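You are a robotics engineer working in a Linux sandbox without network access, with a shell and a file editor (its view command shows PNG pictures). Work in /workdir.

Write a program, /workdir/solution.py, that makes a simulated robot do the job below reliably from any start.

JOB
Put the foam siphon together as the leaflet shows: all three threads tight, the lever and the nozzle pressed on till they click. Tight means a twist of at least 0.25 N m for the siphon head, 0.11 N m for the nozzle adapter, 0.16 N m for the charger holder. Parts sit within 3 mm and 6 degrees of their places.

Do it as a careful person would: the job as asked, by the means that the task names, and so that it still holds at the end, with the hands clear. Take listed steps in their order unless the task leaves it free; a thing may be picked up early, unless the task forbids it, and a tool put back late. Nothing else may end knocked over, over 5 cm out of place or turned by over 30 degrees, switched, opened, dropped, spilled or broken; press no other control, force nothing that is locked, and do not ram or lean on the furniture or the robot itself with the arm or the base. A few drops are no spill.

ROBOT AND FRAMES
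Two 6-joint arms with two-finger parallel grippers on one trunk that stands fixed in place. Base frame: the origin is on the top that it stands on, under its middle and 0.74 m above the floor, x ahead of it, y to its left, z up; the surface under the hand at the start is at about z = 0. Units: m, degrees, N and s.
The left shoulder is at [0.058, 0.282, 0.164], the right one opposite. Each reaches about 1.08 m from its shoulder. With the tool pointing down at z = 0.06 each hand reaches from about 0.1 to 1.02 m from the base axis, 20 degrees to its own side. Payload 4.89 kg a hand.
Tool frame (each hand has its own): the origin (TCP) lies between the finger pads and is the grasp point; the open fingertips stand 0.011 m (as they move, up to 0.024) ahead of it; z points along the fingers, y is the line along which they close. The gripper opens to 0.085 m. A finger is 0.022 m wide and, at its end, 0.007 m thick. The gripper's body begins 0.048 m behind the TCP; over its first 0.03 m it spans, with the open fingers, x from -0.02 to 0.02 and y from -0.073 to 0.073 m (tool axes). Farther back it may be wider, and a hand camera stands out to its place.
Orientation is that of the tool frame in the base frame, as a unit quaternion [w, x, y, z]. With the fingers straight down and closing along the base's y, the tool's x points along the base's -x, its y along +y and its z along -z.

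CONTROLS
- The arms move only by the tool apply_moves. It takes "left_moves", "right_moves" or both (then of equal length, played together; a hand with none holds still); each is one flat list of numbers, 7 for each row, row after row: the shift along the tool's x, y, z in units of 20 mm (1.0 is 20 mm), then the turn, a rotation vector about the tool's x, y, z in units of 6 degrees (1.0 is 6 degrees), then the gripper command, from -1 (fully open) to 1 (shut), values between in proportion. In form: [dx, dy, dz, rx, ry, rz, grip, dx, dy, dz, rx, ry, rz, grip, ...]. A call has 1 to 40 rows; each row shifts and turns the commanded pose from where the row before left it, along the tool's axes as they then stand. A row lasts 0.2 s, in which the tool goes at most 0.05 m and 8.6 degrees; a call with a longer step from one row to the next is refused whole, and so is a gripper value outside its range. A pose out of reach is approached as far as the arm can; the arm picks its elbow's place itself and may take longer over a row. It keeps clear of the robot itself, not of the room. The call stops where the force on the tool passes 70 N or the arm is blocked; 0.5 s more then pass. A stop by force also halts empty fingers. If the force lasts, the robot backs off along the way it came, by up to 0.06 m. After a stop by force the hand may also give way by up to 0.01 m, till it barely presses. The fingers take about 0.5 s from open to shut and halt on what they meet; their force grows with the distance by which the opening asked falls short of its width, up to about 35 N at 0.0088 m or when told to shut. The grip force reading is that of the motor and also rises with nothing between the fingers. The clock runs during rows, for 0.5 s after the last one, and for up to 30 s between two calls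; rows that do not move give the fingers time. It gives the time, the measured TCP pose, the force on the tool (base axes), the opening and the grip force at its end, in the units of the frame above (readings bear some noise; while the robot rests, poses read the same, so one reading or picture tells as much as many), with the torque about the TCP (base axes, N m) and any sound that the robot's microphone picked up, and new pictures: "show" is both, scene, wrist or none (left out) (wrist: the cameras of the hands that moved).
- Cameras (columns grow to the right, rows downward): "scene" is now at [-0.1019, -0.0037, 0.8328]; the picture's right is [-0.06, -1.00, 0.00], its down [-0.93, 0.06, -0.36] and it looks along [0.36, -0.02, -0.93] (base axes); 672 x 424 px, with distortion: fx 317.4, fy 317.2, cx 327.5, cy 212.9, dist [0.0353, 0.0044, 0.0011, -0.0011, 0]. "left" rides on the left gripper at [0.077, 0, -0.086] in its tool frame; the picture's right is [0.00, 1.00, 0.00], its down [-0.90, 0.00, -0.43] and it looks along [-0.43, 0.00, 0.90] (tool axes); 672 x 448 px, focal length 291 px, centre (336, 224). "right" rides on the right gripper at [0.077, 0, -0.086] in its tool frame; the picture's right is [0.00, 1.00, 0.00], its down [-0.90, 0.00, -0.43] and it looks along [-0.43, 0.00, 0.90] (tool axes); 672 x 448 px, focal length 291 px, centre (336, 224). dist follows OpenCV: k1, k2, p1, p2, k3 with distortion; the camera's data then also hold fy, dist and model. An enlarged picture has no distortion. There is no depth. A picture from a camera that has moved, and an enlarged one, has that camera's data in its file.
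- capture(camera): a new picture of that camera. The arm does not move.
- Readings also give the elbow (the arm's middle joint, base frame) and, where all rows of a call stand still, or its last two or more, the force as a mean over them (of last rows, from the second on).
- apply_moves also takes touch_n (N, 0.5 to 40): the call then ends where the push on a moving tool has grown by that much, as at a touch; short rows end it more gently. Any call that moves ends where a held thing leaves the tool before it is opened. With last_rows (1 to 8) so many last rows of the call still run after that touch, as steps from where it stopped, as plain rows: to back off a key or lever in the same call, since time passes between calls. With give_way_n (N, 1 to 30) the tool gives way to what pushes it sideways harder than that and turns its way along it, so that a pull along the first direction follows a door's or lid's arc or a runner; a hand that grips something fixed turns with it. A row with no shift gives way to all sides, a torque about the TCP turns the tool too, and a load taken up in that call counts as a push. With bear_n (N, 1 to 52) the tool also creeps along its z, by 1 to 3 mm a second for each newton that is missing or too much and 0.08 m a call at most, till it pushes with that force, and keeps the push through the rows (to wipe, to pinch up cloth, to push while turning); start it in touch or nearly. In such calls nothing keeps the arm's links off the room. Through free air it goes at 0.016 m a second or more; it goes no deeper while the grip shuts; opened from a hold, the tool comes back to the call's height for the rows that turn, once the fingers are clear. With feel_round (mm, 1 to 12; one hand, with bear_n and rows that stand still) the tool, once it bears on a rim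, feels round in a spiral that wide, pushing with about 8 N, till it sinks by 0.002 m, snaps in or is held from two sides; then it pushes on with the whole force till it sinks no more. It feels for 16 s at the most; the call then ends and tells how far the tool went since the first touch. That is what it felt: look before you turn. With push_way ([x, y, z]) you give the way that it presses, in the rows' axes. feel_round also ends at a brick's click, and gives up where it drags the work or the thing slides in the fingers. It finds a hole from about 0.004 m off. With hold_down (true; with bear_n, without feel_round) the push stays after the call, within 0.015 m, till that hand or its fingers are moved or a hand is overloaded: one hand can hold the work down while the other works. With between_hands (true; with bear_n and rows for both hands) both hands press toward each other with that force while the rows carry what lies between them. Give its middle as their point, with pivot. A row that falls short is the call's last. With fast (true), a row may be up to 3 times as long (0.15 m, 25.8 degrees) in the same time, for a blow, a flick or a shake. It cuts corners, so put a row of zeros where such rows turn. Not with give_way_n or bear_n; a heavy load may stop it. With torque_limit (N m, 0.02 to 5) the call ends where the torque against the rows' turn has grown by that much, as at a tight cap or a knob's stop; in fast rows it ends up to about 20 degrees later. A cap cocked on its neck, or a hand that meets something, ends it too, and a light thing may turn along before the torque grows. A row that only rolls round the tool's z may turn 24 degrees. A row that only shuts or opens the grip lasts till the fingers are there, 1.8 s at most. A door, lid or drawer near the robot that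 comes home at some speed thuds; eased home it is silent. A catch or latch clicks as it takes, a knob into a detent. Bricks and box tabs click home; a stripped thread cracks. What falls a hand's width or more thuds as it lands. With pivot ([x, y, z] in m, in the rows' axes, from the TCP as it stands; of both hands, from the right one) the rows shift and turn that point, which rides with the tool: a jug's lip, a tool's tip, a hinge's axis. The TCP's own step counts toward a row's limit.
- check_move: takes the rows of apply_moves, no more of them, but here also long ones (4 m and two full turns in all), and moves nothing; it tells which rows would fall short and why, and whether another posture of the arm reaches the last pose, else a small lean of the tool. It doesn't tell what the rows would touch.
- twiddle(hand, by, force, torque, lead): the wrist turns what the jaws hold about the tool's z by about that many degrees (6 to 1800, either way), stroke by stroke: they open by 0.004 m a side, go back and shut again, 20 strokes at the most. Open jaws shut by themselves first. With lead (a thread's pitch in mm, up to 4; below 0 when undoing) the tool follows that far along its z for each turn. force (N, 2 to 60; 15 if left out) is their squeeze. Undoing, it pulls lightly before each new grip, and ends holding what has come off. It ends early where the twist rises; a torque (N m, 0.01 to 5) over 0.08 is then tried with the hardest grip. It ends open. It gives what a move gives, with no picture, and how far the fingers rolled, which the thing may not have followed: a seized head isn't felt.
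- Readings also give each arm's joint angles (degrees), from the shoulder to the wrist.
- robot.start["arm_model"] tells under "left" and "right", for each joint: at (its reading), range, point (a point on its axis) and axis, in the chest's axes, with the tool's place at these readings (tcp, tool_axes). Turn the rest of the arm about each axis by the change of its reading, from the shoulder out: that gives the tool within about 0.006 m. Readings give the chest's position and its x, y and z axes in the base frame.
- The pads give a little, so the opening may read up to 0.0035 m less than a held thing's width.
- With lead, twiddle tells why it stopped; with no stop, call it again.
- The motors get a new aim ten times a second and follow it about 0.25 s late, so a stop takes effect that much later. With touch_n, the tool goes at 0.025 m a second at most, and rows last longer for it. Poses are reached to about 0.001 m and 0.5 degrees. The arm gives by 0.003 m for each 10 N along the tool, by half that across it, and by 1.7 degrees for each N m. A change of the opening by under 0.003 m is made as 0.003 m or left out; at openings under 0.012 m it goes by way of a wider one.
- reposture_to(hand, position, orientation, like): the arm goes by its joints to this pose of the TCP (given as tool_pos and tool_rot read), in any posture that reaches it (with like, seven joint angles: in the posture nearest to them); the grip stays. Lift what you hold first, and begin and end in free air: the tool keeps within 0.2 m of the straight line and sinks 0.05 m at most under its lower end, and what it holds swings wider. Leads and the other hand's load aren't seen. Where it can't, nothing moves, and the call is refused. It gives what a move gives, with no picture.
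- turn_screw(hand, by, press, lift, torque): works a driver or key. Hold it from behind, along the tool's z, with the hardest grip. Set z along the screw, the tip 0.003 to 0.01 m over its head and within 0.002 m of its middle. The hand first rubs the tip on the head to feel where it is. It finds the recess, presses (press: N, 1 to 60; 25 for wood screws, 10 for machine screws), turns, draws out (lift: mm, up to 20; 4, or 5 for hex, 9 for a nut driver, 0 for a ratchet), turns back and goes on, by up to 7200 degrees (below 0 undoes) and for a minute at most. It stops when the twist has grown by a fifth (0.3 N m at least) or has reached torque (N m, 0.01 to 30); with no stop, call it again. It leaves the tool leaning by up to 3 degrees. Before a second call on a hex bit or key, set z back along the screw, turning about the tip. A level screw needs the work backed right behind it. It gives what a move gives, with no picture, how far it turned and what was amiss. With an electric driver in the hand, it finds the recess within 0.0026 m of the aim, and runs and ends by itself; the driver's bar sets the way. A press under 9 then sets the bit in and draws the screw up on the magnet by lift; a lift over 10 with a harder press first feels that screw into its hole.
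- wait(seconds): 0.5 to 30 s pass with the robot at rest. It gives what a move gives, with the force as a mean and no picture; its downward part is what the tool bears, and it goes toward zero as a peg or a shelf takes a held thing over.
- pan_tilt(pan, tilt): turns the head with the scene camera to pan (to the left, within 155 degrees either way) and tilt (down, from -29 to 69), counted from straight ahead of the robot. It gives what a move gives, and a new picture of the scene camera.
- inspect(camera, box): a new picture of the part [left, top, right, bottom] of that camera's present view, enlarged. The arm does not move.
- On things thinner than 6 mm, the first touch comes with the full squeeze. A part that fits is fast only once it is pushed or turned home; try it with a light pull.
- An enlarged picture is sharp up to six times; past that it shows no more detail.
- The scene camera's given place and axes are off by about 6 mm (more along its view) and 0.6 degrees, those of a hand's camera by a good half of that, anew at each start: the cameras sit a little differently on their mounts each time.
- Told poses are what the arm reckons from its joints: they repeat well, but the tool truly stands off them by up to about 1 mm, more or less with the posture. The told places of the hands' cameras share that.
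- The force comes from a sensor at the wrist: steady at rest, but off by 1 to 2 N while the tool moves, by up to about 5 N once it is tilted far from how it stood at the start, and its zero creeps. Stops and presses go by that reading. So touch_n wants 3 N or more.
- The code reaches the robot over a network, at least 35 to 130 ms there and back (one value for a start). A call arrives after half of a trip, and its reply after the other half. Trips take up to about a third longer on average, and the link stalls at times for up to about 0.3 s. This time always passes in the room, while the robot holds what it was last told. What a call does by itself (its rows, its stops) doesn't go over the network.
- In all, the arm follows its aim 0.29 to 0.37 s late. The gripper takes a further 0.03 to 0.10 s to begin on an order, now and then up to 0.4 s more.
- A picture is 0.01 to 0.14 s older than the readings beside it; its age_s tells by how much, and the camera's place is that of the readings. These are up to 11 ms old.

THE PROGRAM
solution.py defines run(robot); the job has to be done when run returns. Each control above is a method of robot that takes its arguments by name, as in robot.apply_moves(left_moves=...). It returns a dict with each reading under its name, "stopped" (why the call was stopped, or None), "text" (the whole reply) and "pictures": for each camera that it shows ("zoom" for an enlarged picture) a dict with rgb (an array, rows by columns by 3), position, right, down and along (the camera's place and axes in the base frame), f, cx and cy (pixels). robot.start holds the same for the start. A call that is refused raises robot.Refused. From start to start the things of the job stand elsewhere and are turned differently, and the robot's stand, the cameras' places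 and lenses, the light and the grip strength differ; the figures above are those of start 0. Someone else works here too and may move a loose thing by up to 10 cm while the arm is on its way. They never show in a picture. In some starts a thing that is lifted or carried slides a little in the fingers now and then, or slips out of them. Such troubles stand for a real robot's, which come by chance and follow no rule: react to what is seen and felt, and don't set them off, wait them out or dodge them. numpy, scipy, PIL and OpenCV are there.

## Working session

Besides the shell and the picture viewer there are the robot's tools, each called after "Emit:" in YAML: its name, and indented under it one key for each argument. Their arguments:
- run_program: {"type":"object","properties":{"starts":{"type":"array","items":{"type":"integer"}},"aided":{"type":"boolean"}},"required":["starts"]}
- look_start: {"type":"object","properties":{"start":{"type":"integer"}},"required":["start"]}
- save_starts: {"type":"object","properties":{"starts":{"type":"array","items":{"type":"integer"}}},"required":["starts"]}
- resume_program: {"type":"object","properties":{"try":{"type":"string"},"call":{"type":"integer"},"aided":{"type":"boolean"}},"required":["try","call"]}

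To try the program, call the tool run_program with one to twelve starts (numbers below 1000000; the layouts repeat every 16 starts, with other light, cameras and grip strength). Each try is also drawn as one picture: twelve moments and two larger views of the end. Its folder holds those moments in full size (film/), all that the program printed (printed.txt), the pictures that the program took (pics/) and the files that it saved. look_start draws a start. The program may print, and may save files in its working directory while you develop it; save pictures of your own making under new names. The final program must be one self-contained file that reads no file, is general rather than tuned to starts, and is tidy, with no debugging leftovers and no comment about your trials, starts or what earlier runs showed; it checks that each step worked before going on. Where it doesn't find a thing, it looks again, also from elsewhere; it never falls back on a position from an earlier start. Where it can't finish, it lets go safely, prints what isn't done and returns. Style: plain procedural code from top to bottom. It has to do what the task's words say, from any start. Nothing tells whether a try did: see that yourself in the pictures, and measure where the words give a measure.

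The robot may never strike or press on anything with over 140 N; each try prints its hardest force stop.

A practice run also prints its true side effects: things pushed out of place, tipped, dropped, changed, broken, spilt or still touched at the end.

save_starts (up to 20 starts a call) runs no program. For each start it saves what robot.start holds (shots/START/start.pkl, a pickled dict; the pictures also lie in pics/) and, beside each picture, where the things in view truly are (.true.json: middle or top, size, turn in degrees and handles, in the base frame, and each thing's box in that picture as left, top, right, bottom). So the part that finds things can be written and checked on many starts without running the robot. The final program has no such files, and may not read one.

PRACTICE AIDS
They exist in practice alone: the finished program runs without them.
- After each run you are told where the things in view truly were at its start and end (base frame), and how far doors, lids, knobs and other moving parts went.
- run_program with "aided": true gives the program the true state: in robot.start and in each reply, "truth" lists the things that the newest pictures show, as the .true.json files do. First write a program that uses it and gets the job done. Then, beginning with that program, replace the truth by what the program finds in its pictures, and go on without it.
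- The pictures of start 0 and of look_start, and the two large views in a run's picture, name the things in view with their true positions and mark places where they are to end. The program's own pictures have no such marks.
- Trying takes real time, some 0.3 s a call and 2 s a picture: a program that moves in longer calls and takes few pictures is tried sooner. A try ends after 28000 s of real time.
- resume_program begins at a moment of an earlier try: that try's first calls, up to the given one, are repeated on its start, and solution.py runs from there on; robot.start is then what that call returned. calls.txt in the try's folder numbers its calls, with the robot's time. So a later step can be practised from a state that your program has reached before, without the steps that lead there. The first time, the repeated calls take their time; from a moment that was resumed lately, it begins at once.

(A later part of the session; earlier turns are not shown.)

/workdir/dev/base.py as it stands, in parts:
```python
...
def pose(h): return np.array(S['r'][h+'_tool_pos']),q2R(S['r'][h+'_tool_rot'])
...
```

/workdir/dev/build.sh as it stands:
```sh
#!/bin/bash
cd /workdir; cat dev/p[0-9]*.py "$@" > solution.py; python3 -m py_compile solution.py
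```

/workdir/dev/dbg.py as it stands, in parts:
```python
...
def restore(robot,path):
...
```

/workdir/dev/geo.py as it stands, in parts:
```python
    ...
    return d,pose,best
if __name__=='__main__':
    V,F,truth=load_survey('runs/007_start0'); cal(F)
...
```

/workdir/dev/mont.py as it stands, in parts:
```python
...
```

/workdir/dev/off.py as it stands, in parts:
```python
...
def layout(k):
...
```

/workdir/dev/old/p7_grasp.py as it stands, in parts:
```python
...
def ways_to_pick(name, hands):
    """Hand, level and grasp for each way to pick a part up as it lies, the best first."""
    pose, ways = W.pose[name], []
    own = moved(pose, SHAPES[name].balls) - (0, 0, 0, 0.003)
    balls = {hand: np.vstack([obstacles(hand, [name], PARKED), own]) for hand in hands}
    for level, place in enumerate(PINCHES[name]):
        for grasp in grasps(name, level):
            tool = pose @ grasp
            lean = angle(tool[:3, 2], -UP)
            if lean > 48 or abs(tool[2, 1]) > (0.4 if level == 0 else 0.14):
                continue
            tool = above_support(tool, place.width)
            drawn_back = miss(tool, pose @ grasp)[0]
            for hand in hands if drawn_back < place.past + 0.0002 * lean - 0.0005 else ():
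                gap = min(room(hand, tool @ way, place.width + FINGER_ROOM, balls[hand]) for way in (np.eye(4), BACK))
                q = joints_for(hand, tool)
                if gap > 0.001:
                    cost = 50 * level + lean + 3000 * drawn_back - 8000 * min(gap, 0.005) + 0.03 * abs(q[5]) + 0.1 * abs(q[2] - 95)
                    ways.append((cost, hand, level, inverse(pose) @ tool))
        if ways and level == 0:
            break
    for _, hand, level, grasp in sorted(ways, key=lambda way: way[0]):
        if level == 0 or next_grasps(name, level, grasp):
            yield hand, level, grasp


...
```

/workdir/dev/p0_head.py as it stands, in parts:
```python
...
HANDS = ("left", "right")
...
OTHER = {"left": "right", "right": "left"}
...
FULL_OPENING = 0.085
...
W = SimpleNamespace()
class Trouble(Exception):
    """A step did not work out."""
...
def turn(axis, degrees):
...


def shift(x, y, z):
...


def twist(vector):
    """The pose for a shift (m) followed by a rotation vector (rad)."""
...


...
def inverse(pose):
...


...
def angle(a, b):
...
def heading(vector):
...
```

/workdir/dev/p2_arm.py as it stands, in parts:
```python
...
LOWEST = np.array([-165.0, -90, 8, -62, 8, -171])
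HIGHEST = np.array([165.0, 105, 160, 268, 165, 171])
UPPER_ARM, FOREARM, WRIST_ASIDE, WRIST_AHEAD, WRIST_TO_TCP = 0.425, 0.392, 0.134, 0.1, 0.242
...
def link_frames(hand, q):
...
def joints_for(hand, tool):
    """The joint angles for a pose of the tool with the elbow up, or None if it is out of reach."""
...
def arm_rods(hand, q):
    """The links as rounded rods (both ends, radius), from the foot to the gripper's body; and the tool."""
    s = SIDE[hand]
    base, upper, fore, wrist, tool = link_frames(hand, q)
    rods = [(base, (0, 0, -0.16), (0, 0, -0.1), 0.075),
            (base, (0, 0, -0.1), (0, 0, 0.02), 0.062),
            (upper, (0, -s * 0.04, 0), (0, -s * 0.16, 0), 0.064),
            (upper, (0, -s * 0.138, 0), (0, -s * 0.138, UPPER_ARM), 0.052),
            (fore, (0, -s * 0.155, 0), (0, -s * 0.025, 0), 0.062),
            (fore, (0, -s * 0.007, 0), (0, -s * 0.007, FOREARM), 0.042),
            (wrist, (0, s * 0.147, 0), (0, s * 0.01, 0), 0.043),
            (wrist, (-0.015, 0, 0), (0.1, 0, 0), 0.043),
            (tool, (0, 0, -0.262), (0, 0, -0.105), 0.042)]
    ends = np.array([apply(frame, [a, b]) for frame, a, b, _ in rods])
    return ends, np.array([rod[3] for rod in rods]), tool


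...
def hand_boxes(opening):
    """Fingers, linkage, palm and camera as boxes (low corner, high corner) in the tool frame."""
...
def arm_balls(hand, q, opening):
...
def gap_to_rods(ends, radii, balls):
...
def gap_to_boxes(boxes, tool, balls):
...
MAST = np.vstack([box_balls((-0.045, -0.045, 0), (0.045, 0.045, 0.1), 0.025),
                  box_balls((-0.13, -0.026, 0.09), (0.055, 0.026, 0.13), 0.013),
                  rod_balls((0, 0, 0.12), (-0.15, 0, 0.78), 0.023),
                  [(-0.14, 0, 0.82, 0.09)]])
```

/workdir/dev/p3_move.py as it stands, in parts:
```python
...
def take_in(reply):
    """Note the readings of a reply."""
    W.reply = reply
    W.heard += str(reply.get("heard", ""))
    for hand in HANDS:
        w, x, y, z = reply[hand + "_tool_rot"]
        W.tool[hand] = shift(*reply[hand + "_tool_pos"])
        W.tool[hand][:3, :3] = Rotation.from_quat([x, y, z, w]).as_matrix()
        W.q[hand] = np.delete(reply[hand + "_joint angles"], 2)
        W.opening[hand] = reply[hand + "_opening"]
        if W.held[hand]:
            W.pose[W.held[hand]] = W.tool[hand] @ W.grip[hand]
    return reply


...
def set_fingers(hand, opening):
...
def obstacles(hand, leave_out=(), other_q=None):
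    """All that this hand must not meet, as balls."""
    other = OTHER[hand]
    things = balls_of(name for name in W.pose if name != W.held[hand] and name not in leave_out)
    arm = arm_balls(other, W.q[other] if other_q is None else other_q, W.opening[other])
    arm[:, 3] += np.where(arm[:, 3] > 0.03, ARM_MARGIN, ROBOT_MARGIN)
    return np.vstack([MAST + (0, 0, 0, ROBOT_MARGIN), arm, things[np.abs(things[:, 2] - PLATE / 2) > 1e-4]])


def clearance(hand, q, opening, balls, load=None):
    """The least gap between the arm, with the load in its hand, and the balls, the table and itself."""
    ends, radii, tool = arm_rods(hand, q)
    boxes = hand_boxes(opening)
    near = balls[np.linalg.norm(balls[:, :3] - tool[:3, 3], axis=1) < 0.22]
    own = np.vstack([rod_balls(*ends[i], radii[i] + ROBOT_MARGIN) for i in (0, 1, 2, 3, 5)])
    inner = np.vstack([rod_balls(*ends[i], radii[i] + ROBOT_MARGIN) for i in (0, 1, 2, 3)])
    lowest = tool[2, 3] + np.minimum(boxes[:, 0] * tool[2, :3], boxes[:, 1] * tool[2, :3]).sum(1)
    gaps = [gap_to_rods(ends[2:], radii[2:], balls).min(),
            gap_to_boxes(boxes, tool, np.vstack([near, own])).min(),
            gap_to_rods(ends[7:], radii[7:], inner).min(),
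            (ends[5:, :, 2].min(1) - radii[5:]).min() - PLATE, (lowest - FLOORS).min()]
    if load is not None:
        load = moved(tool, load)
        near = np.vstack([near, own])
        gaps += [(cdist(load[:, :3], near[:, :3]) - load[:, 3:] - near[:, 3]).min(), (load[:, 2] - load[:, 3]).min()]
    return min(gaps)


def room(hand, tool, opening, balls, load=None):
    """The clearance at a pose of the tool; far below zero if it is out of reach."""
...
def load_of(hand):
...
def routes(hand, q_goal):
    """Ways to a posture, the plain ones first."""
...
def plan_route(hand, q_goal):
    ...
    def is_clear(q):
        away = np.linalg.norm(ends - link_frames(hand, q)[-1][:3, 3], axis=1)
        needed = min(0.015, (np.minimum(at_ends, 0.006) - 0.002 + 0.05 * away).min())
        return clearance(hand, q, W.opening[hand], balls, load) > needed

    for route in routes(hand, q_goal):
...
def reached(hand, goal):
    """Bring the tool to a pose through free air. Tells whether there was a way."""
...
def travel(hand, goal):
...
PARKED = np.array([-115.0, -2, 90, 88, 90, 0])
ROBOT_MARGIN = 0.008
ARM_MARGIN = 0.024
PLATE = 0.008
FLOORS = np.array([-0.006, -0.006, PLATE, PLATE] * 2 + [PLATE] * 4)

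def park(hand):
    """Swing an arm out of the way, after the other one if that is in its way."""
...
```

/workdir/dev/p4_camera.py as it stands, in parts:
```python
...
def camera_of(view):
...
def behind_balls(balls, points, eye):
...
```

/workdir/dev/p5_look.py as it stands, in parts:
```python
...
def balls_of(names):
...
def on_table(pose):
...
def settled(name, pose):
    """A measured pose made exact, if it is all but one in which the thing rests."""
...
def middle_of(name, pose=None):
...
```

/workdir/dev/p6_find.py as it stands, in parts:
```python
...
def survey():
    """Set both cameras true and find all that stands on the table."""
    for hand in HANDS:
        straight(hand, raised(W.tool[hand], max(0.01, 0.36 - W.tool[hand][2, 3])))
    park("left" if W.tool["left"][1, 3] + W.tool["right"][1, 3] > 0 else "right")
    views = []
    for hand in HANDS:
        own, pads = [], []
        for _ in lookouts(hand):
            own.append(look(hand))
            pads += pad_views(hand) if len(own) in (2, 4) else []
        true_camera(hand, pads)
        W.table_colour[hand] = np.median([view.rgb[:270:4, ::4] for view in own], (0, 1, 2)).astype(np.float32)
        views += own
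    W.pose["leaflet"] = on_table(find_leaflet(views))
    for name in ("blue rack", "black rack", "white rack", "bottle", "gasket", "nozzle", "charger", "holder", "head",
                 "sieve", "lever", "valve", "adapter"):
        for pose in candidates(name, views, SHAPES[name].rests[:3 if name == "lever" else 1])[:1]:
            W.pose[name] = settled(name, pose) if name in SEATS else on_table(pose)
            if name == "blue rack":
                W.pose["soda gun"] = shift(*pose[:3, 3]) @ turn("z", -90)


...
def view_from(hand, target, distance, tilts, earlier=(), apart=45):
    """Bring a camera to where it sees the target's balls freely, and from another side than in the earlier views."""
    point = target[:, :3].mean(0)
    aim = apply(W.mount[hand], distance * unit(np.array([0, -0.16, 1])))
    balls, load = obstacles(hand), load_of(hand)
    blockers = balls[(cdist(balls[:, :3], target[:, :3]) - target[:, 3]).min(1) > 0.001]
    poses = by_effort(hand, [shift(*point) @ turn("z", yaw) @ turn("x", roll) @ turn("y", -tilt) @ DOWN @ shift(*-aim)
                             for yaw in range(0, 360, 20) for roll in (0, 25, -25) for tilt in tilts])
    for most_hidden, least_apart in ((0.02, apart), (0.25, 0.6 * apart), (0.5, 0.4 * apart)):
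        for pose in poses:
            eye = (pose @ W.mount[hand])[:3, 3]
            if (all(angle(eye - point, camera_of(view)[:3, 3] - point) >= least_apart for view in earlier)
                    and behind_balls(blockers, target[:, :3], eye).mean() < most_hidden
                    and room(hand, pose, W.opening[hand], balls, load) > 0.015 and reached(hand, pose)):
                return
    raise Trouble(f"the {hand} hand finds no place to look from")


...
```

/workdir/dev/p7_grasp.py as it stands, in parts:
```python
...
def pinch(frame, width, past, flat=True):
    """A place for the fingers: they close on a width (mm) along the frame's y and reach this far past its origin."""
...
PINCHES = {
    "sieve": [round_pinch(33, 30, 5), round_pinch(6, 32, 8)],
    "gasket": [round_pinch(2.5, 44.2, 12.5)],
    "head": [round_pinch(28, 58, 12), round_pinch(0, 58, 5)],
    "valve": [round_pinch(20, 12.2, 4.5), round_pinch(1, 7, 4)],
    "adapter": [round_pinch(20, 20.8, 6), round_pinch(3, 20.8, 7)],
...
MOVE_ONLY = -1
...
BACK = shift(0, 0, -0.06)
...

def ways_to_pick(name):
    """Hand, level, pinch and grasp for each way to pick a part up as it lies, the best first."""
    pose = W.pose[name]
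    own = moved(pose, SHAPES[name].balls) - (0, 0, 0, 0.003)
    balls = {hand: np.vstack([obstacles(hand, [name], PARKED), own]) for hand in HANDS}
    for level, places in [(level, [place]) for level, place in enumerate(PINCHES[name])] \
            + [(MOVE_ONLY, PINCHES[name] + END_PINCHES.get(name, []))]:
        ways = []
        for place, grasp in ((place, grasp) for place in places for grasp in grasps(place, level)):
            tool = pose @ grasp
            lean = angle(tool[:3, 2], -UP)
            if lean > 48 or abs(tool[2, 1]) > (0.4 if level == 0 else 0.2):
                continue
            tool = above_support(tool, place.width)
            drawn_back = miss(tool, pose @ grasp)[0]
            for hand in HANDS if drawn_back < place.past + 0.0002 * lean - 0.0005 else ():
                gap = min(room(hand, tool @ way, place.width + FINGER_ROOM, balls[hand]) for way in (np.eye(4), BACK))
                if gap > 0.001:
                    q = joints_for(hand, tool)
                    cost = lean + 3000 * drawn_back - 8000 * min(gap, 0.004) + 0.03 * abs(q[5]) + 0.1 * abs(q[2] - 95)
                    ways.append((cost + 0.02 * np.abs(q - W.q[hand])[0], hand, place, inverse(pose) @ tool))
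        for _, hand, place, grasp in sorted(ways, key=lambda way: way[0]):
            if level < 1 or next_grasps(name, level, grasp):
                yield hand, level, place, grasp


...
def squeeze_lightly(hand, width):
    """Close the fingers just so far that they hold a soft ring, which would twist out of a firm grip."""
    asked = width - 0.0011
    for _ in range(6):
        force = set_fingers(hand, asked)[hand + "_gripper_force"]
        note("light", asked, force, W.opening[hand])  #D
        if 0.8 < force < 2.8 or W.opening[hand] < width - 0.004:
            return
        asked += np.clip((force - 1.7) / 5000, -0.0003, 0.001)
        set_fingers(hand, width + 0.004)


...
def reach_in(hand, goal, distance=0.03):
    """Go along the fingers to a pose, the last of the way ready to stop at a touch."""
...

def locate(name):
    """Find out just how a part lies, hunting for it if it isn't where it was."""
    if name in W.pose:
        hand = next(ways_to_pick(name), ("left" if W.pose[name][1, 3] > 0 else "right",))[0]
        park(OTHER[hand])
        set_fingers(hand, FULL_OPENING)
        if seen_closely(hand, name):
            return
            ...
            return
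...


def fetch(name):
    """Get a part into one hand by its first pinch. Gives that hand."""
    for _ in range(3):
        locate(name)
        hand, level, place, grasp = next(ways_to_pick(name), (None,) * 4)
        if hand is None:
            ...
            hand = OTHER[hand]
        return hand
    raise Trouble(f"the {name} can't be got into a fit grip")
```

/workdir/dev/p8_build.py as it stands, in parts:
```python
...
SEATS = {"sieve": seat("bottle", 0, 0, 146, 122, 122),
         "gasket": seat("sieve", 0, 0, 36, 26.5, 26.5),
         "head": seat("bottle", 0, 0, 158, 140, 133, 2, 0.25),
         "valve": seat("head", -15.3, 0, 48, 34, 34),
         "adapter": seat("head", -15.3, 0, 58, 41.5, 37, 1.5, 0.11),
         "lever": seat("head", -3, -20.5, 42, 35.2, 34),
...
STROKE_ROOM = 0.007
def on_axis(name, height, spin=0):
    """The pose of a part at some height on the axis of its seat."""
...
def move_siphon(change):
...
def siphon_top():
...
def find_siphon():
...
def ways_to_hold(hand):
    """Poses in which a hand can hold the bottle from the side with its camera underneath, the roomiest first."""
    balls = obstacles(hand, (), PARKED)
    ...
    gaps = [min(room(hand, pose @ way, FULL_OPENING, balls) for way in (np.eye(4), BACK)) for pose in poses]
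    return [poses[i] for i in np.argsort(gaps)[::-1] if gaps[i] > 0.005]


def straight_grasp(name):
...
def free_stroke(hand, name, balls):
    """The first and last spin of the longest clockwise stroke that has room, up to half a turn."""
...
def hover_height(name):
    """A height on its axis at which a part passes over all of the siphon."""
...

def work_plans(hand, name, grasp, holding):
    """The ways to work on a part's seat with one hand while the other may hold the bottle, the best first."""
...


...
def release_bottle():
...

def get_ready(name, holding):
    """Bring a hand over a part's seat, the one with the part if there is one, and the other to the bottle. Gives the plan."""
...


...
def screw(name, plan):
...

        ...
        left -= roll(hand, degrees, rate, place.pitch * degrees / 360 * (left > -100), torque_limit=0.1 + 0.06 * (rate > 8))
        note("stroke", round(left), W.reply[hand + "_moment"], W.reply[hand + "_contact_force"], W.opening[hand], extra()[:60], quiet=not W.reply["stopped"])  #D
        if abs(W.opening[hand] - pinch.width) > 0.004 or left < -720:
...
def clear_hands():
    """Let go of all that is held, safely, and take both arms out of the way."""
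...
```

```bash
cd /workdir
python3 - <<'E'
p='dev/p3_move.py'; s=open(p).read()
s=s.replace('''    gaps = [gap_to_rods(ends[2:], radii[2:], balls).min(),''','''    padded = radii + LINK_MARGINS
    gaps = [gap_to_rods(ends[2:], padded[2:], balls).min(),''')
s=s.replace('''(ends[5:, :, 2].min(1) - radii[5:]).min() - PLATE''','''(ends[5:, :, 2].min(1) - padded[5:]).min() - PLATE''')
s=s.replace('''ARM_MARGIN = 0.024
''','''ARM_MARGIN = 0.024
LINK_MARGINS = np.array([0, 0, 0.012, 0.02, 0.02, 0.032, 0.024, 0.02, 0.006])
''')
open(p,'w').write(s)
E
cat > dev/kin.py <<'E'
# kinematic dry run of the planning logic on cached layouts (no pictures)
exec(open('/workdir/dev/off.py').read())
import traceback
D=SimpleNamespace(last=None); K=SimpleNamespace(width={h:0 for h in HANDS},clock=0,calls=0,out=[],twist=0)
def extra(): return ''
def note(*a,**k):
    if a[0] in('way','plan'): K.out.append(' '.join(map(str,a[:1]+a[2:] if a[0]=='plan' else a)))
class Fake:
    def __init__(s): s.T=dict(W.tool); s.o=dict(W.opening); s.q=dict(W.q)
    def reply(s,stopped=None):
        r={'stopped':stopped,'heard':'snap'}
        for h in HANDS:
            x,y,z,w=Rotation.from_matrix(s.T[h][:3,:3]).as_quat()
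            r.update({h+'_tool_rot':[w,x,y,z],h+'_tool_pos':s.T[h][:3,3],h+'_joint angles':np.insert(s.q[h],2,0),h+'_opening':s.o[h],h+'_gripper_force':1.7,h+'_moment':[0,0,K.twist],h+'_contact_force':[0,0,0]})
        return r
    def apply_moves(s,**a):
        K.calls+=1
        for h in HANDS:
            if h+'_moves' in a:
                rows=np.reshape(a[h+'_moves'],(-1,7)); assert 0<len(rows)<=40,len(rows)
                for r in rows:
                    assert np.linalg.norm(r[:3])<=2.5 and (np.linalg.norm(r[3:6])<=8.6/6 or (abs(r[3:5]).max()<1e-6 and abs(r[5])<=4.0001)),r
                    s.T[h]=s.T[h]@twist(np.r_[r[:3]*.02,np.radians(r[3:6]*6)]); q=joints_for(h,s.T[h])
                    if q is None: K.out.append('!!UNREACH')
                    else: s.q[h]=q
                    asked=(1-r[6])/2*.085
                    if asked>K.width[h]+.002 and s.o[h]<=K.width[h]: K.width[h]=0
                    s.o[h]=max(asked,K.width[h])
                K.clock+=.2*len(rows)+.5
        return s.reply()
def zoom(hand,*a): return SimpleNamespace(tool=W.tool[hand].copy(),hand=hand)
def fit(shape,pose,*a,**k): return pose,.8
def search(shape,pose,*a,**k): return pose,.8
def poses_at(*a): return []
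def check_load(hand): pass
def siphon_seen(*a): return True
def check_seat(hand,name,highest): W.pose[name]=on_axis(name,highest,heading((inverse(on_axis(name,0))@W.pose[name])[:3,0])+(K.spin if name=='head' and highest==SEATS[name].home else 0))
_close_on,_hold_bottle,_screw,_put_in,_roll=close_on,hold_bottle,screw,put_in,roll
def close_on(hand,name,place): K.width[hand]=place.width; _close_on(hand,name,place)
def hold_bottle(hand,pose):
    reach_in(hand,pose,.05); K.width[hand]=.057; _hold_bottle(hand,pose)
def roll(hand,degrees,rate,drop=0,rest=0,**o):
    K.width[hand]=K.w; r=_roll(hand,degrees,rate,drop,rest,**o)
    if rate==8: W.reply['stopped']='torque'
    K.twist=1. if rate==4 else 0; W.reply[hand+'_moment'][2]=K.twist
    return r
def screw(name,plan): K.w=PINCHES[name][0].width; K.twist=0; _screw(name,plan)
def put_in(name,plan): _put_in(name,plan)
def attempt(step,*a):
    try: step(*a)
    except Trouble as e: K.out.append(f'!!{e}'); return False
    return True
def dry(k,seed=0,change=None):
    t=layout(k); W.dice=np.random.default_rng(seed); K.spin=W.dice.uniform(0,360)
    for n in list(W.pose): W.pose[n]=settled(n,W.pose[n]) if n in SEATS else on_table(W.pose[n]) if n!='soda gun' else W.pose[n]
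    if change: change()
    W.robot=Fake(); K.clock=K.calls=0; K.width={h:0 for h in HANDS}; W.built.append('bottle')
    print('layout',k,W.pose['bottle'][:2,3])
    for name in SEATS:
        K.out=[]; t0=time.time(); c=K.clock
        for tries in range(2):
            if attempt(add_part,name,False): break
            clear_hands()
        else:
            W.held=dict.fromkeys(HANDS); W.asked=dict.fromkeys(HANDS,.085); K.width={h:0 for h in HANDS}
            if name not in W.built: W.built.append(name)
            W.pose[name]=on_axis(name,SEATS[name].home)
        print(f'  {name} {time.time()-t0:.0f}s sim{K.clock-c:.0f}:','; '.join(K.out),flush=True)
if __name__=='__main__':
    for k in sys.argv[1:]:
        try: dry(int(k))
        except Exception: traceback.print_exc()
E
export OMP_NUM_THREADS=1; time timeout 550 python3 dev/kin.py 0
```

```text
layout 0 [0.2948 0.043 ]
  sieve 2s sim39: way right 0 0 30; plan 17 right 340 (180, 0)
  gasket 2s sim24: way right 0 0 44; plan 17 right 20 (180, 0)
  head 3s sim116: way left 0 0 58; plan 79 left 60 (360, 180)
  valve 2s sim36: way right 0 4 12; plan 8 right 80 (180, 0)
  adapter 3s sim145: way left 1 1 21; plan 8 right 20 (220, 140)
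  lever 2s sim105: way right 1 0 4; plan 7 left 0 (180, 0)
  charger 2s sim43: way left 0 0 18; plan 17 left 120 (180, 0)
  holder 3s sim130: way left 1 0 30; plan 21 right 120 (280, 100)
  nozzle 6s sim131: way left -1 15 42; way right 1 0 16; plan 26 left 350 (180, 0)
real	0m25.703s
user	0m25.238s
sys	0m0.460s
```

```bash
cd /workdir; export OMP_NUM_THREADS=1; (timeout 560 python3 dev/kin.py 1 2 3 4 5 6 7 8 > /tmp/k1.txt 2>&1 &) ; timeout 560 python3 dev/kin.py 9 10 11 12 13 14 15 > /tmp/k2.txt 2>&1; sleep 20; cat /tmp/k1.txt /tmp/k2.txt | cut -c1-260
```

```text
layout 1 [0.3243 0.1074]
  sieve 42s sim2: !!the right hand finds no place to look from; !!the right hand finds no place to look from
  gasket 226s sim2: !!the right hand finds no place to look from; !!the right hand finds no place to look from
  head 7s sim95: way left 0 15 58; plan 10 left 280 (280, 190); plan 10 left 320 (280, 190); plan 10 left 300 (280, 190); plan 10 left 180 (280, 190); !!no room to work on the head; way left 0 0 58; !!no room to work on the head
  valve 109s sim2: !!the right hand finds no place to look from; !!the right hand finds no place to look from
  adapter 2s sim42: !!no way to take hold of the adapter; !!no way to take hold of the adapter
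  lever 22s sim264: way left 2 6 16; !!no way to hand the lever over; way left 2 6 16; !!no way to hand the lever over
  charger 141s sim2: !!the right hand finds no place to look from; !!the right hand finds no place to look from
layout 9 [0.1317 0.098 ]
  sieve 2s sim38: way left 0 15 30; plan 18 left 320 (180, 0)
  gasket 2s sim31: way left 0 0 44; plan 17 left 40 (180, 0)
  head 4s sim114: way left 0 0 58; plan 101 left 280 (40, -60)
  valve 2s sim38: way right 0 7 12; plan 8 right 260 (180, 0)
  adapter 3s sim132: way right 1 2 21; plan 133 left 140 (220, 140)
  lever 1s sim103: way left 1 0 4; plan 8 right 0 (180, 0)
  charger 2s sim44: way left 0 0 18; plan 17 left 220 (180, 0)
  holder 4s sim152: way right 1 4 30; plan 272 left 160 (310, 130)
  nozzle 3s sim74: way right 1 0 16; plan 216 left 30 (180, 0)
layout 10 [0.0256 0.1708]
  sieve 202s sim2: !!the right hand finds no place to look from; !!the right hand finds no place to look from
  gasket 275s sim2: !!the right hand finds no place to look from; !!the right hand finds no place to look from
```

```bash
cd /workdir; export OMP_NUM_THREADS=1; pkill -f kin.py; cat > /tmp/a.py <<'E'
__name__='x'
exec(open('/workdir/dev/kin.py').read())
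for k in range(16):
    layout(k)
    for h in HANDS:
        worst=(1,)
        for q0 in range(-115,90,5):
            q=PARKED.copy(); q[0]=q0
            ends,radii,tool=arm_rods(h,q)
            for n in W.pose:
                g=gap_to_rods(ends[2:5],radii[2:5],balls_of([n])).min(1)
                if g.min()<worst[0]: worst=(round(g.min(),3),n,q0,int(g.argmin())+2,middle_of(n).round(3))
        print(k,h,worst)
E
python3 /tmp/a.py
```

```text
0 left (np.float64(0.081), 'head', -10, 2, array([0.086, 0.148, 0.027]))
0 right (np.float64(0.013), 'soda gun', -115, 2, array([ 0.385, -0.609,  0.135]))
1 left (np.float64(0.05), 'head', -90, 2, array([0.258, 0.423, 0.028]))
1 right (np.float64(0.013), 'soda gun', -75, 2, array([ 0.385, -0.507,  0.134]))
2 left (np.float64(0.051), 'head', 15, 2, array([-0.005,  0.214,  0.028]))
2 right (np.float64(0.012), 'soda gun', -115, 2, array([ 0.334, -0.608,  0.135]))
3 left (np.float64(0.062), 'sieve', -25, 2, array([0.131, 0.296, 0.019]))
3 right (np.float64(0.013), 'soda gun', -75, 2, array([ 0.385, -0.508,  0.135]))
4 left (np.float64(0.04), 'head', -25, 2, array([0.145, 0.286, 0.032]))
4 right (np.float64(0.013), 'soda gun', -115, 2, array([ 0.385, -0.607,  0.135]))
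5 left (np.float64(0.048), 'head', 15, 2, array([0.026, 0.223, 0.029]))
5 right (np.float64(0.013), 'soda gun', -115, 2, array([ 0.385, -0.607,  0.135]))
6 left (np.float64(0.049), 'head', -70, 2, array([0.241, 0.353, 0.028]))
6 right (np.float64(0.013), 'soda gun', -115, 2, array([ 0.385, -0.605,  0.135]))
7 left (np.float64(0.07), 'sieve', 0, 2, array([0.06 , 0.204, 0.017]))
7 right (np.float64(0.013), 'soda gun', -115, 2, array([ 0.385, -0.607,  0.135]))
8 left (np.float64(0.114), 'head', -10, 2, array([0.135, 0.106, 0.028]))
8 right (np.float64(0.04), 'soda gun', -115, 2, array([ 0.385, -0.706,  0.135]))
9 left (np.float64(0.083), 'bottle', -15, 2, array([0.132, 0.098, 0.072]))
9 right (np.float64(0.04), 'soda gun', -115, 2, array([ 0.384, -0.707,  0.135]))
10 left (np.float64(0.008), 'bottle', 10, 2, array([0.026, 0.171, 0.074]))
10 right (np.float64(0.013), 'soda gun', -75, 2, array([ 0.385, -0.508,  0.135]))
11 left (np.float64(0.063), 'sieve', -10, 2, array([0.093, 0.264, 0.018]))
11 right (np.float64(0.013), 'soda gun', -115, 2, array([ 0.385, -0.608,  0.135]))
12 left (np.float64(0.049), 'bottle', 0, 2, array([0.06 , 0.124, 0.074]))
12 right (np.float64(0.013), 'soda gun', -75, 2, array([ 0.384, -0.508,  0.134]))
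13 left (np.float64(0.076), 'valve', -15, 2, array([0.108, 0.251, 0.012]))
13 right (np.float64(0.013), 'soda gun', -75, 2, array([ 0.384, -0.507,  0.135]))
14 left (np.float64(0.045), 'head', -40, 2, array([0.169, 0.296, 0.027]))
14 right (np.float64(0.012), 'soda gun', -115, 2, array([ 0.385, -0.606,  0.135]))
15 left (np.float64(0.105), 'black rack', -70, 2, array([0.314, 0.24 , 0.016]))
15 right (np.float64(0.013), 'soda gun', -115, 2, array([ 0.385, -0.609,  0.135]))
```

```bash
cd /workdir; export OMP_NUM_THREADS=1; python3 - <<'E'
p='dev/p3_move.py'; s=open(p).read()
s=s.replace('[0, 0, 0.012, 0.02, 0.02, 0.032, 0.024, 0.02, 0.006]','[0, 0, -0.004, 0.016, 0.02, 0.032, 0.024, 0.02, 0.006]')
open(p,'w').write(s)
p='dev/p6_find.py'; s=open(p).read()
old=s[s.index('    for most_hidden, least_apart in'):s.index('    raise Trouble(f"the {hand} hand finds no place to look from")')]
new='''
    def is_fit(pose, most_hidden, least_apart):
        eye = (pose @ W.mount[hand])[:3, 3]
        return (all(angle(eye - point, camera_of(view)[:3, 3] - point) >= least_apart for view in earlier)
                and behind_balls(blockers, target[:, :3], eye).mean() < most_hidden
                and room(hand, pose, W.opening[hand], balls, load) > 0.015)

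    for demands in ((0.02, apart), (0.25, 0.6 * apart), (0.5, 0.4 * apart)):
        if any(reached(hand, pose) for pose in itertools.islice((pose for pose in poses if is_fit(pose, *demands)), 0, 16, 4)):
            return
'''
s=s.replace(old,new)
open(p,'w').write(s)
p='dev/kin.py'; s=open(p).read()
s=s.replace('''        print(f'  {name} {time.time()-t0:.0f}s sim{K.clock-c:.0f}:','; '.join(K.out),flush=True)''','''        if '!!' in ''.join(K.out) or 'V' in os.environ or ' -1 ' in ''.join(K.out) or time.time()-t0>20: print(f'  {name} {time.time()-t0:.0f}s sim{K.clock-c:.0f}:','; '.join(K.out),flush=True)''')
open(p,'w').write(s)
E
cat > dev/kinall.sh <<'E'
#!/bin/bash
cd /workdir; export OMP_NUM_THREADS=1
echo ${@:-$(seq 0 15)} | tr ' ' '\n' | xargs -P2 -I{} sh -c 'timeout 200 python3 dev/kin.py {} > /tmp/kin{}.txt 2>&1 || echo TIMEOUT >> /tmp/kin{}.txt'
for k in ${@:-$(seq 0 15)}; do cut -c1-300 /tmp/kin$k.txt; done
E
chmod +x dev/kinall.sh; dev/kinall.sh
```

```text
Still running in the background as job /tmp/bash_jobs.1000/aa1be67e9804 (pid 6029).
```

```bash
cat /tmp/bash_jobs.1000/aa1be67e9804/stdout
```

```text
layout 0 [0.2948 0.043 ]
  nozzle 6s sim131: way left -1 15 42; way right 1 0 16; plan 26 left 350 (180, 0)
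layout 1 [0.3243 0.1074]
  sieve 19s sim2: !!the right hand finds no place to look from; !!the right hand finds no place to look from
  gasket 16s sim2: !!the right hand finds no place to look from; !!the right hand finds no place to look from
  head 10s sim111: way left 0 15 58; plan 12 left 280 (280, 190); plan 12 left 280 (210, 180); plan 12 left 280 (210, 180); plan 12 left 120 (280, 190); !!no room to work on the head; way left 0 0 58; plan 2 left 200 (210, 180); plan 12 left 80 (280, 190); plan 10 left 60 (280, 190); plan 10 left 12
  valve 16s sim2: !!the right hand finds no place to look from; !!the right hand finds no place to look from
  adapter 2s sim42: !!no way to take hold of the adapter; !!no way to take hold of the adapter
  lever 29s sim262: way left 2 6 16; !!no way to hand the lever over; way left 2 6 16; !!no way to hand the lever over
  charger 16s sim2: !!the right hand finds no place to look from; !!the right hand finds no place to look from
  holder 33s sim293: way left 1 7 30; !!no way to hand the holder over; way left 1 0 30; !!no way to hand the holder over
  nozzle 35s sim395: way left 1 0 16; !!no way to hand the nozzle over; way left 1 0 16; !!no way to hand the nozzle over
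layout 2 [0.3076 0.015 ]
  adapter 6s sim156: way left -1 31 36; way left 1 0 21; plan 40 right 200 (220, 140); plan 40 right 220 (220, 140)
  holder 6s sim164: way left -1 12 30; way left 1 0 30; plan 68 right 220 (360, 180); plan 68 right 0 (360, 180); plan 68 right 320 (360, 180)
layout 3 [0.1246 0.1003]
  sieve 20s sim2: !!the right hand finds no place to look from; !!the right hand finds no place to look from
  gasket 16s sim2: !!the right hand finds no place to look from; !!the right hand finds no place to look from
  head 15s sim2: !!the right hand finds no place to look from; !!the right hand finds no place to look from
  adapter 30s sim239: way left 1 5 21; !!no way to hand the adapter over; way left 1 0 21; !!no way to hand the adapter over
  lever 9s sim138: way left 1 15 4; !!no way to hand the lever over; way left 1 0 4; !!no way to hand the lever over
  charger 16s sim2: !!the right hand finds no place to look from; !!the right hand finds no place to look from
  holder 14s sim2: !!the right hand finds no place to look from; !!the right hand finds no place to look from
  nozzle 13s sim2: !!the right hand finds no place to look from; !!the right hand finds no place to look from
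layout 4 [0.2978 0.0496]
  lever 1s sim77: way left 1 0 4; plan 6 right 0 (180, 0); !!UNREACH
  holder 12s sim220: way left 1 30 30; plan 111 right 0 (160, -20); plan 125 right 100 (160, -20); plan 125 right 80 (160, -20); plan 125 right 60 (160, -20); !!no room to work on the holder; way left 0 0 30; plan 85 left 40 (360, 180); !!UNREACH; !!UNREACH; !!UNREACH
layout 5 [ 0.3838 -0.0796]
  head 6s sim155: way right 0 0 58; !!no room to work on the head; way right 0 0 58; plan 75 right 120 (190, 10)
  holder 10s sim140: way left 1 5 30; !!no room to work on the holder; way left 0 0 30; plan 68 left 300 (360, 180); plan 68 left 320 (360, 180); plan 68 left 220 (360, 180); plan 68 left 100 (360, 180); !!no room to work on the holder
  nozzle 8s sim118: way left 0 42 16; plan 8 left 290 (180, 0); plan 18 left 120 (180, 0); plan 19 left 280 (180, 0); plan 18 left 280 (180, 0); !!no room to work on the nozzle; way right 0 0 16; plan 112 right 270 (180, 0)
layout 6 [0.2236 0.0365]
layout 7 [0.2717 0.0553]
  valve 2s sim42: !!UNREACH; !!UNREACH; !!UNREACH; !!UNREACH; !!UNREACH; !!UNREACH; !!UNREACH; way right 0 5 12; plan 7 right 100 (180, 0)
  nozzle 6s sim108: way right -1 4 16; way right 1 0 16; plan 56 left 200 (180, 0)
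layout 8 [ 0.3066 -0.0488]
  adapter 6s sim159: way left -1 41 21; way left 0 0 21; plan 104 left 200 (220, 140)
  nozzle 9s sim192: way right -1 13 42; way left 1 0 16; !!no room to work on the nozzle; way right 0 0 16; plan 48 right 50 (180, 0)
layout 9 [0.1317 0.098 ]
layout 10 [0.0256 0.1708]
  sieve 19s sim2: !!the right hand finds no place to look from; !!the right hand finds no place to look from
  gasket 16s sim2: !!the right hand finds no place to look from; !!the right hand finds no place to look from
  head 16s sim2: !!the right hand finds no place to look from; !!the right hand finds no place to look from
TIMEOUT
layout 11 [ 0.1381 -0.1412]
  adapter 8s sim178: way right -1 14 21; way right 1 0 21; plan 32 left 160 (220, 140); plan 32 left 180 (220, 140); plan 32 left 200 (220, 140)
  nozzle 10s sim158: way right 1 3 16; plan 40 left 160 (180, 0); plan 40 left 170 (180, 0); plan 40 left 170 (180, 0); plan 40 left 350 (180, 0); !!no room to work on the nozzle; way right 0 0 16; plan 266 right 340 (180, 0)
layout 12 [0.0593 0.1247]
  gasket 16s sim10: !!the right hand finds no place to look from; !!the right hand finds no place to look from
  head 15s sim2: !!the right hand finds no place to look from; !!the right hand finds no place to look from
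  valve 16s sim2: !!the right hand finds no place to look from; !!the right hand finds no place to look from
  adapter 31s sim253: way left 1 1 21; !!no way to hand the adapter over; way left 1 0 21; !!no way to hand the adapter over
  lever 14s sim2: !!the right hand finds no place to look from; !!the right hand finds no place to look from
  charger 16s sim2: !!the right hand finds no place to look from; !!the right hand finds no place to look from
  holder 14s sim2: !!the right hand finds no place to look from; !!the right hand finds no place to look from
  nozzle 23s sim111: way left 1 0 16; !!no way to hand the nozzle over; !!the right hand finds no place to look from
layout 13 [0.1153 0.0833]
  sieve 19s sim2: !!the right hand finds no place to look from; !!the right hand finds no place to look from
  gasket 16s sim2: !!the right hand finds no place to look from; !!the right hand finds no place to look from
  head 23s sim137: way left 0 0 58; plan 167 left 60 (360, 180); plan 167 left 300 (40, -60); plan 167 left 100 (30, -70); plan 167 left 300 (30, -70); !!no room to work on the head; way left 0 0 58; plan 151 left 300 (360, 180); plan 168 left 160 (250, 160); plan 168 left 40 (40, -60); plan 168 lef
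  valve 17s sim2: !!the right hand finds no place to look from; !!the right hand finds no place to look from
  adapter 14s sim2: !!the right hand finds no place to look from; !!the right hand finds no place to look from
  lever 15s sim2: !!the right hand finds no place to look from; !!the right hand finds no place to look from
  holder 23s sim102: way left 1 30 30; !!no way to hand the holder over; !!the right hand finds no place to look from
  nozzle 15s sim2: !!the right hand finds no place to look from; !!the right hand finds no place to look from
layout 14 [0.3908 0.0449]
  holder 3s sim151: way left 1 2 30; plan 162 right 280 (360, 180); !!UNREACH; !!UNREACH; !!UNREACH; !!UNREACH; !!UNREACH; !!UNREACH
layout 15 [0.3918 0.0745]
  lever 2s sim104: way right -1 0 16; way right 1 0 4; plan 1 left 0 (180, 0)
  nozzle 5s sim133: !!UNREACH; !!UNREACH; !!UNREACH; !!UNREACH; !!UNREACH; !!UNREACH; !!UNREACH; !!UNREACH; !!UNREACH; way right 1 6 16; !!no room to work on the nozzle; way right 0 0 16; plan 60 right 280 (180, 0)
```

```bash
cd /workdir; export OMP_NUM_THREADS=1; python3 - <<'E'
p='dev/p2_arm.py'; s=open(p).read()
s=s.replace('(upper, (0, -s * 0.138, 0), (0, -s * 0.138, UPPER_ARM), 0.052)','(upper, (0, -s * 0.138, 0.04), (0, -s * 0.138, UPPER_ARM), 0.052)')
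open(p,'w').write(s)
p='dev/kin.py'; s=open(p).read()
s=s.replace("q=joints_for(h,s.T[h])\n","LOWEST[:]-=4; HIGHEST[:]+=4; q=joints_for(h,s.T[h]); LOWEST[:]+=4; HIGHEST[:]-=4\n")
s=s.replace("K.out.append('!!UNREACH')","K.out.append('!!UNREACH '+'<'.join(f.name for f in traceback.extract_stack()[-4:-8:-1])) if 'UNREACH' not in ''.join(K.out[-1:]) else 0")
open(p,'w').write(s)

p='dev/p8_build.py'; s=open(p).read()
old=s[s.index('def get_ready('):s.index('def put_in(')]
new='''def look_at_siphon(hand, hover):
    """Measure the siphon from over it. Tells whether it still stands about where it did."""
    stand = W.pose["bottle"][:3, 3].copy()
    if not reached(hand, hover):
        park(OTHER[hand])
        travel(hand, hover)
    if not siphon_seen(zoom(hand, siphon_top(), 0.012)):
        find_siphon()
    return np.linalg.norm(W.pose["bottle"][:3, 3] - stand) < 0.006


def take_places(name, plan):
    """Bring one hand over a part's seat and, if the plan has it so, the other one to the bottle."""
    hand, other, stand = plan.hand, OTHER[plan.hand], W.pose["bottle"][:3, 3].copy()
    note("plan", name, hand, plan.spin, plan.stroke, plan.hold is not None)  #D
    if plan.hold is None:
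        park(other)
    if not look_at_siphon(hand, plan.hover):
        raise Trouble("the siphon has been moved")
    if plan.hold is not None:
        hold = shift(*(W.pose["bottle"][:3, 3] - stand)) @ plan.hold
        set_fingers(other, FULL_OPENING)
        if not reached(other, hold @ BACK):
            park(hand)
            travel(other, hold @ BACK)
        hold_bottle(other, hold)
        travel(hand, plan.hover)
        if not siphon_seen(zoom(hand, siphon_top(), 0.012)):
            raise Trouble("the siphon can't be made out")


def get_ready(name, steady):
    """Find and take up places for work on a part's seat, with the hand that has the part if one does. Gives the plan."""
    hands = [hand for hand in HANDS if W.held[hand]] or HANDS
    for tries in range(4):
        plans = sorted((plan for hand in hands for plan in work_plans(hand, name, steady)), key=lambda plan: -plan.merit)
        if not plans:
            break
        plan = plans[W.dice.integers(1 + tries * len(plans) // 4)]
        if attempt(take_places, name, plan):
            return plan
        release_bottle()
    raise Trouble(f"no room to work on the {name}")


'''
s=s.replace(old,new)
old=s[s.index('def work_plans('):s.index('def hold_bottle(')]
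new='''def work_plans(hand, name, steady):
    """The ways to work on a part's seat with one hand, while the other holds the bottle if that is called for."""
    other, place = OTHER[hand], SEATS[name]
    grasp = inverse(W.grip[hand]) if W.held[hand] else straight_grasp(name)
    opening = PINCHES[name][0].width + STROKE_ROOM
    holds = ways_to_hold(other)[:30] if steady or place.rest > place.home else []
    for hold in holds + [None] * (not place.torque):
        balls = obstacles(hand, W.built, PARKED if hold is None else joints_for(other, hold))
        balls = np.vstack([balls, balls_of(set(W.built) - {name}) - (0, 0, 0, 0.002)])
        stroke = free_stroke(hand, name, balls) if place.torque else (180, 0)
        for spin in [0] if name == "lever" else range(0, 360, 10 if name == "nozzle" else 20):
            down = on_axis(name, place.home + 0.012 * (name == "gasket"), spin) @ grasp
            hover = on_axis(name, hover_height(name), spin) @ grasp @ shift(-0.04, 0, 0)
            q, q_hover = joints_for(hand, down), joints_for(hand, hover)
            if q is not None and q_hover is not None and np.abs(q - q_hover).max() < 40 and stroke[0] - stroke[1] > 25:
                gaps = clearance(hand, q, opening, balls), clearance(hand, q_hover, opening, balls, load_of(hand))
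                if gaps[0] > 0.001 and gaps[1] > 0.005:
                    merit = stroke[0] - stroke[1] + 20000 * min(gaps[0], 0.004) + 2000 * min(gaps[1], 0.02)
                    merit += 100 * (hold is not None) - 0.2 * abs(q[5])
                    yield SimpleNamespace(merit=merit, hand=hand, spin=spin, hover=hover, hold=hold, stroke=stroke)


'''
s=s.replace(old,new)
s=s.replace('''        fetch(name)
    plan = get_ready(name, steady or place.rest > place.home)''','''        fetch(name, [hand for hand in HANDS if any(work_plans(hand, name, steady))])
    plan = get_ready(name, steady)''')
open(p,'w').write(s)

p='dev/p7_grasp.py'; s=open(p).read()
s=s.replace('''def ways_to_pick(name):
    """Hand, level, pinch and grasp for each way to pick a part up as it lies, the best first."""''','''def ways_to_pick(name, takers):
    """Hand, level, pinch and grasp for each way to pick a part up as it lies and get it to one of the takers, the best first."""''')
s=s.replace('''            for hand in HANDS if drawn_back < place.past + 0.0002 * lean - 0.0005 else ():
''','''            for hand in hands if drawn_back < place.past + 0.0002 * lean - 0.0005 else ():
''')
s=s.replace('''        ways = []
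        for place, grasp in (''','''        hands = HANDS if level == MOVE_ONLY else [OTHER[hand] if level % 2 else hand for hand in takers]
        ways = []
        for place, grasp in (''')
s=s.replace('def locate(name):','def locate(name, takers):').replace('next(ways_to_pick(name), ("left"','next(ways_to_pick(name, takers), ("left"')
s=s.replace('''def fetch(name):
    """Get a part into one hand by its first pinch. Gives that hand."""''','''def fetch(name, takers):
    """Get a part by its first pinch into the hand of one of the takers."""''')
s=s.replace('        locate(name)\n','        locate(name, takers)\n').replace('next(ways_to_pick(name), (None,) * 4)','next(ways_to_pick(name, takers), (None,) * 4)').replace('''        return hand
    raise Trouble(f"the {name} can't''','''        return
    raise Trouble(f"the {name} can't''')
open(p,'w').write(s)
E
dev/kinall.sh
```

```text
layout 0 [0.2948 0.043 ]
  nozzle 6s sim131: way left -1 15 42; way right 1 0 16; plan left 350 (180, 0) True
layout 1 [0.3243 0.1074]
  adapter 5s sim52: !!no way to take hold of the adapter; !!no way to take hold of the adapter
  lever 5s sim227: way left 2 6 16; plan left 0 (180, 0) True; !!no free way for the left arm; plan left 0 (180, 0) True; !!no free way for the left arm; plan left 0 (180, 0) True; !!no free way for the left arm; plan left 0 (180, 0) True
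  holder 5s sim184: way right 1 10 30; plan left 180 (340, 160) True; !!no free way for the left arm; plan left 140 (340, 160) True
  nozzle 8s sim111: way left 1 0 16; plan right 200 (180, 0) True; !!no free way for the left arm; plan right 180 (180, 0) True
layout 2 [0.3076 0.015 ]
  adapter 6s sim171: way left -1 31 36; way left 1 0 21; plan right 200 (220, 140) True
  holder 5s sim182: way left -1 12 30; way left 1 0 30; plan right 220 (360, 180) True
layout 3 [0.1246 0.1003]
  adapter 6s sim179: way left 1 5 21; !!no room to work on the adapter; way left 0 0 21; plan left 320 (40, -40) True
layout 4 [0.2978 0.0496]
layout 5 [ 0.3838 -0.0796]
  head 9s sim155: way right 0 0 58; !!no room to work on the head; way right 0 0 58; plan right 120 (190, 10) True
  holder 8s sim208: way left 1 5 30; !!no room to work on the holder; way left 0 0 30; plan left 300 (360, 180) True
layout 6 [0.2236 0.0365]
layout 7 [0.2717 0.0553]
  head 7s sim128: way right 0 6 58; plan right 100 (40, -60) True; !!no free way for the left arm; plan right 300 (200, 20) True
  holder 6s sim189: way right 1 4 30; !!no room to work on the holder; way left 0 0 30; plan left 40 (300, 120) True
  nozzle 7s sim113: way right -1 4 16; way right 1 0 16; plan left 200 (180, 0) True
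layout 8 [ 0.3066 -0.0488]
  adapter 6s sim159: way left -1 41 21; way left 0 0 21; plan left 200 (220, 140) True
  nozzle 7s sim126: way right -1 13 42; way left 1 0 16; plan right 350 (180, 0) False
layout 9 [0.1317 0.098 ]
layout 10 [0.0256 0.1708]
  valve 29s sim12: !!the left hand finds no place to look from; !!no free way for the left arm; !!the left hand finds no place to look from; !!no free way for the left arm
  adapter 12s sim0: !!no free way for the left arm; !!no free way for the left arm; !!no free way for the left arm; !!no free way for the left arm
  lever 10s sim0: !!no free way for the left arm; !!no free way for the left arm; !!no free way for the left arm; !!no free way for the left arm
  holder 12s sim0: !!no free way for the left arm; !!no free way for the left arm; !!no free way for the left arm; !!no free way for the left arm
  nozzle 11s sim0: !!no free way for the left arm; !!no free way for the left arm; !!no free way for the left arm; !!no free way for the left arm
layout 11 [ 0.1381 -0.1412]
  adapter 7s sim196: way right -1 14 21; way right 1 0 21; plan left 160 (220, 140) True
  nozzle 4s sim116: way right 1 3 16; plan left 200 (180, 0) True; !!UNREACH follow<reached<travel<take_places
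layout 12 [0.0593 0.1247]
  head 9s sim152: way right 0 0 58; plan right 200 (240, 60) True; !!no free way for the right arm; plan left 300 (360, 180) True
  holder 4s sim136: way right 1 5 30; plan left 240 (360, 180) True; !!UNREACH follow<reached<look_at_siphon<take_places
  nozzle 5s sim117: way left 1 0 16; plan right 200 (180, 0) True; !!UNREACH follow<reached<park<take_places
layout 13 [0.1153 0.0833]
  lever 3s sim101: way right -1 10 16; way right 1 0 4; plan left 0 (180, 0) True
  nozzle 4s sim89: way right 1 0 16; plan left 200 (180, 0) True; !!UNREACH follow<reached<look_at_siphon<take_places
layout 14 [0.3908 0.0449]
  lever 5s sim143: way right 1 0 4; plan left 0 (180, 0) True; !!no free way for the left arm; plan left 0 (180, 0) True
layout 15 [0.3918 0.0745]
  lever 3s sim104: way right -1 0 16; way right 1 0 4; plan left 0 (180, 0) True
```

```bash
cd /workdir; export OMP_NUM_THREADS=1; python3 - <<'E'
p='dev/p3_move.py'; s=open(p).read()
s=s.replace('''    things = balls_of(name for name in W.pose if name != W.held[hand] and name not in leave_out)
''','''    things = balls_of(set(W.pose) - {*leave_out, W.held[hand], None if other_q is None else W.held[other]})
''')
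s=s.replace('''        away = np.linalg.norm(ends - link_frames(hand, q)[-1][:3, 3], axis=1)
        needed = min(0.015, (np.minimum(at_ends, 0.006) - 0.002 + 0.05 * away).min())
        return clearance(hand, q, W.opening[hand], balls, load) > needed
''','''        tool = link_frames(hand, q)[-1]
        away = np.linalg.norm(ends - tool[:3, 3], axis=1)
        needed = min(0.015, (np.minimum(at_ends, 0.006) - 0.002 + 0.05 * away).min())
        followed = joints_for(hand, tool)
        return followed is not None and np.abs(followed - q).max() < 1 and clearance(hand, q, W.opening[hand], balls, load) > needed
''')
open(p,'w').write(s)
E
cat > /tmp/a.py <<'E'
__name__='x'
exec(open('/workdir/dev/kin.py').read())
def why(hand,q):
    ends,radii,tool=arm_rods(hand,q); out=[]
    groups={n:balls_of([n]) for n in W.pose if n!=W.held[hand]}; groups['mast']=MAST
    a=arm_balls(OTHER[hand],W.q[OTHER[hand]],W.opening[OTHER[hand]]); a[:,3]+=np.where(a[:,3]>.03,ARM_MARGIN,ROBOT_MARGIN); groups['arm']=a
    for n,b in groups.items():
        g=gap_to_rods(ends[2:],(radii+LINK_MARGINS)[2:],b).min(1); out.append((round(g.min(),3),n,'rod',int(g.argmin())+2))
        g=gap_to_boxes(hand_boxes(W.opening[hand]),tool,b).min(1); out.append((round(g.min(),3),n,'box',int(g.argmin())))
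    return round(clearance(hand,q,W.opening[hand],obstacles(hand),load_of(hand)),3),min(out)
_reached=reached
def reached(hand,goal):
    r=_reached(hand,goal)
    if not r and 'take_places' in [f.name for f in traceback.extract_stack()]:
        q=joints_for(hand,goal)
        print('FAIL',hand,W.q[hand].round(),why(hand,W.q[hand]),'->',None if q is None else (q.round(),why(hand,q)))
        if q is not None:
          for route in itertools.islice(routes(hand,q),2):
            if route: print('   ',min(why(hand,x) for x in route))
    return r
for k in (1,14): dry(k)
E
python3 /tmp/a.py 2>&1 | sed 's/np.float64//g' | cut -c1-250
```

```text
layout 1 [0.3243 0.1074]
  adapter 5s sim52: !!no way to take hold of the adapter; !!no way to take hold of the adapter
FAIL left [-14. -32. 130.  74.  65.  40.] ((0.063), ((0.063), 'holder', 'box', 5)) -> (array([ 70.,  32., 150., 225., 152.,  43.]), ((0.007), ((0.032), 'mast', 'rod', 7)))
    ((-0.032), ((-0.032), 'arm', 'rod', 8))
    ((-0.042), ((-0.042), 'arm', 'rod', 8))
FAIL left [-14. -32. 130.  74.  65.  40.] ((0.063), ((0.063), 'holder', 'box', 5)) -> (array([ 70.,  32., 150., 225., 152.,  43.]), ((0.007), ((0.032), 'mast', 'rod', 7)))
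    ((0.007), ((0.032), 'mast', 'rod', 7))
    ((0.007), ((0.032), 'mast', 'rod', 7))
  nozzle 9s sim95: way left 1 0 16; plan right 200 (180, 0) True; !!no free way for the left arm; plan right 180 (180, 0) True
layout 14 [0.3908 0.0449]
```

```bash
cd /workdir; python3 - <<'E'
p='dev/p8_build.py'; s=open(p).read()
s=s.replace('''    """Poses in which a hand can hold the bottle from the side with its camera underneath, the roomiest first."""''','''    """Poses in which a hand can hold the bottle from the side with its camera underneath, each with its room."""''')
s=s.replace('''    return [poses[i] for i in np.argsort(gaps)[::-1] if gaps[i] > 0.005]''','''    return [(poses[i], gaps[i]) for i in np.argsort(gaps)[::-1] if gaps[i] > 0.005]''')
s=s.replace("for hold in holds + [None] * (not place.torque):","for hold, ease in holds + [(None, -0.02)] * (not place.torque):")
s=s.replace("merit += 100 * (hold is not None) - 0.2 * abs(q[5])","merit += 4000 * min(ease, 0.02) - 0.2 * abs(q[5])")
open(p,'w').write(s)
E
cat > dev/t1.py <<'E'
def run1(robot):
    restore(robot,'/workdir/runs/035_start0/state_holder.pkl')
    for n in ('nozzle',): W.pose[n]=settled(n,W.pose[n])
    for n in ('black rack','white rack','blue rack'): W.pose[n]=on_table(W.pose[n])
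    move_siphon(shift(*W.pose['head'][:3,3])@turn('z',-5)@shift(*-W.pose['head'][:3,3]))
    print(attempt(add_part,'nozzle',False)); clear_hands()
E
dev/build.sh dev/dbg.py dev/t1.py
```

```text
(no output)
```

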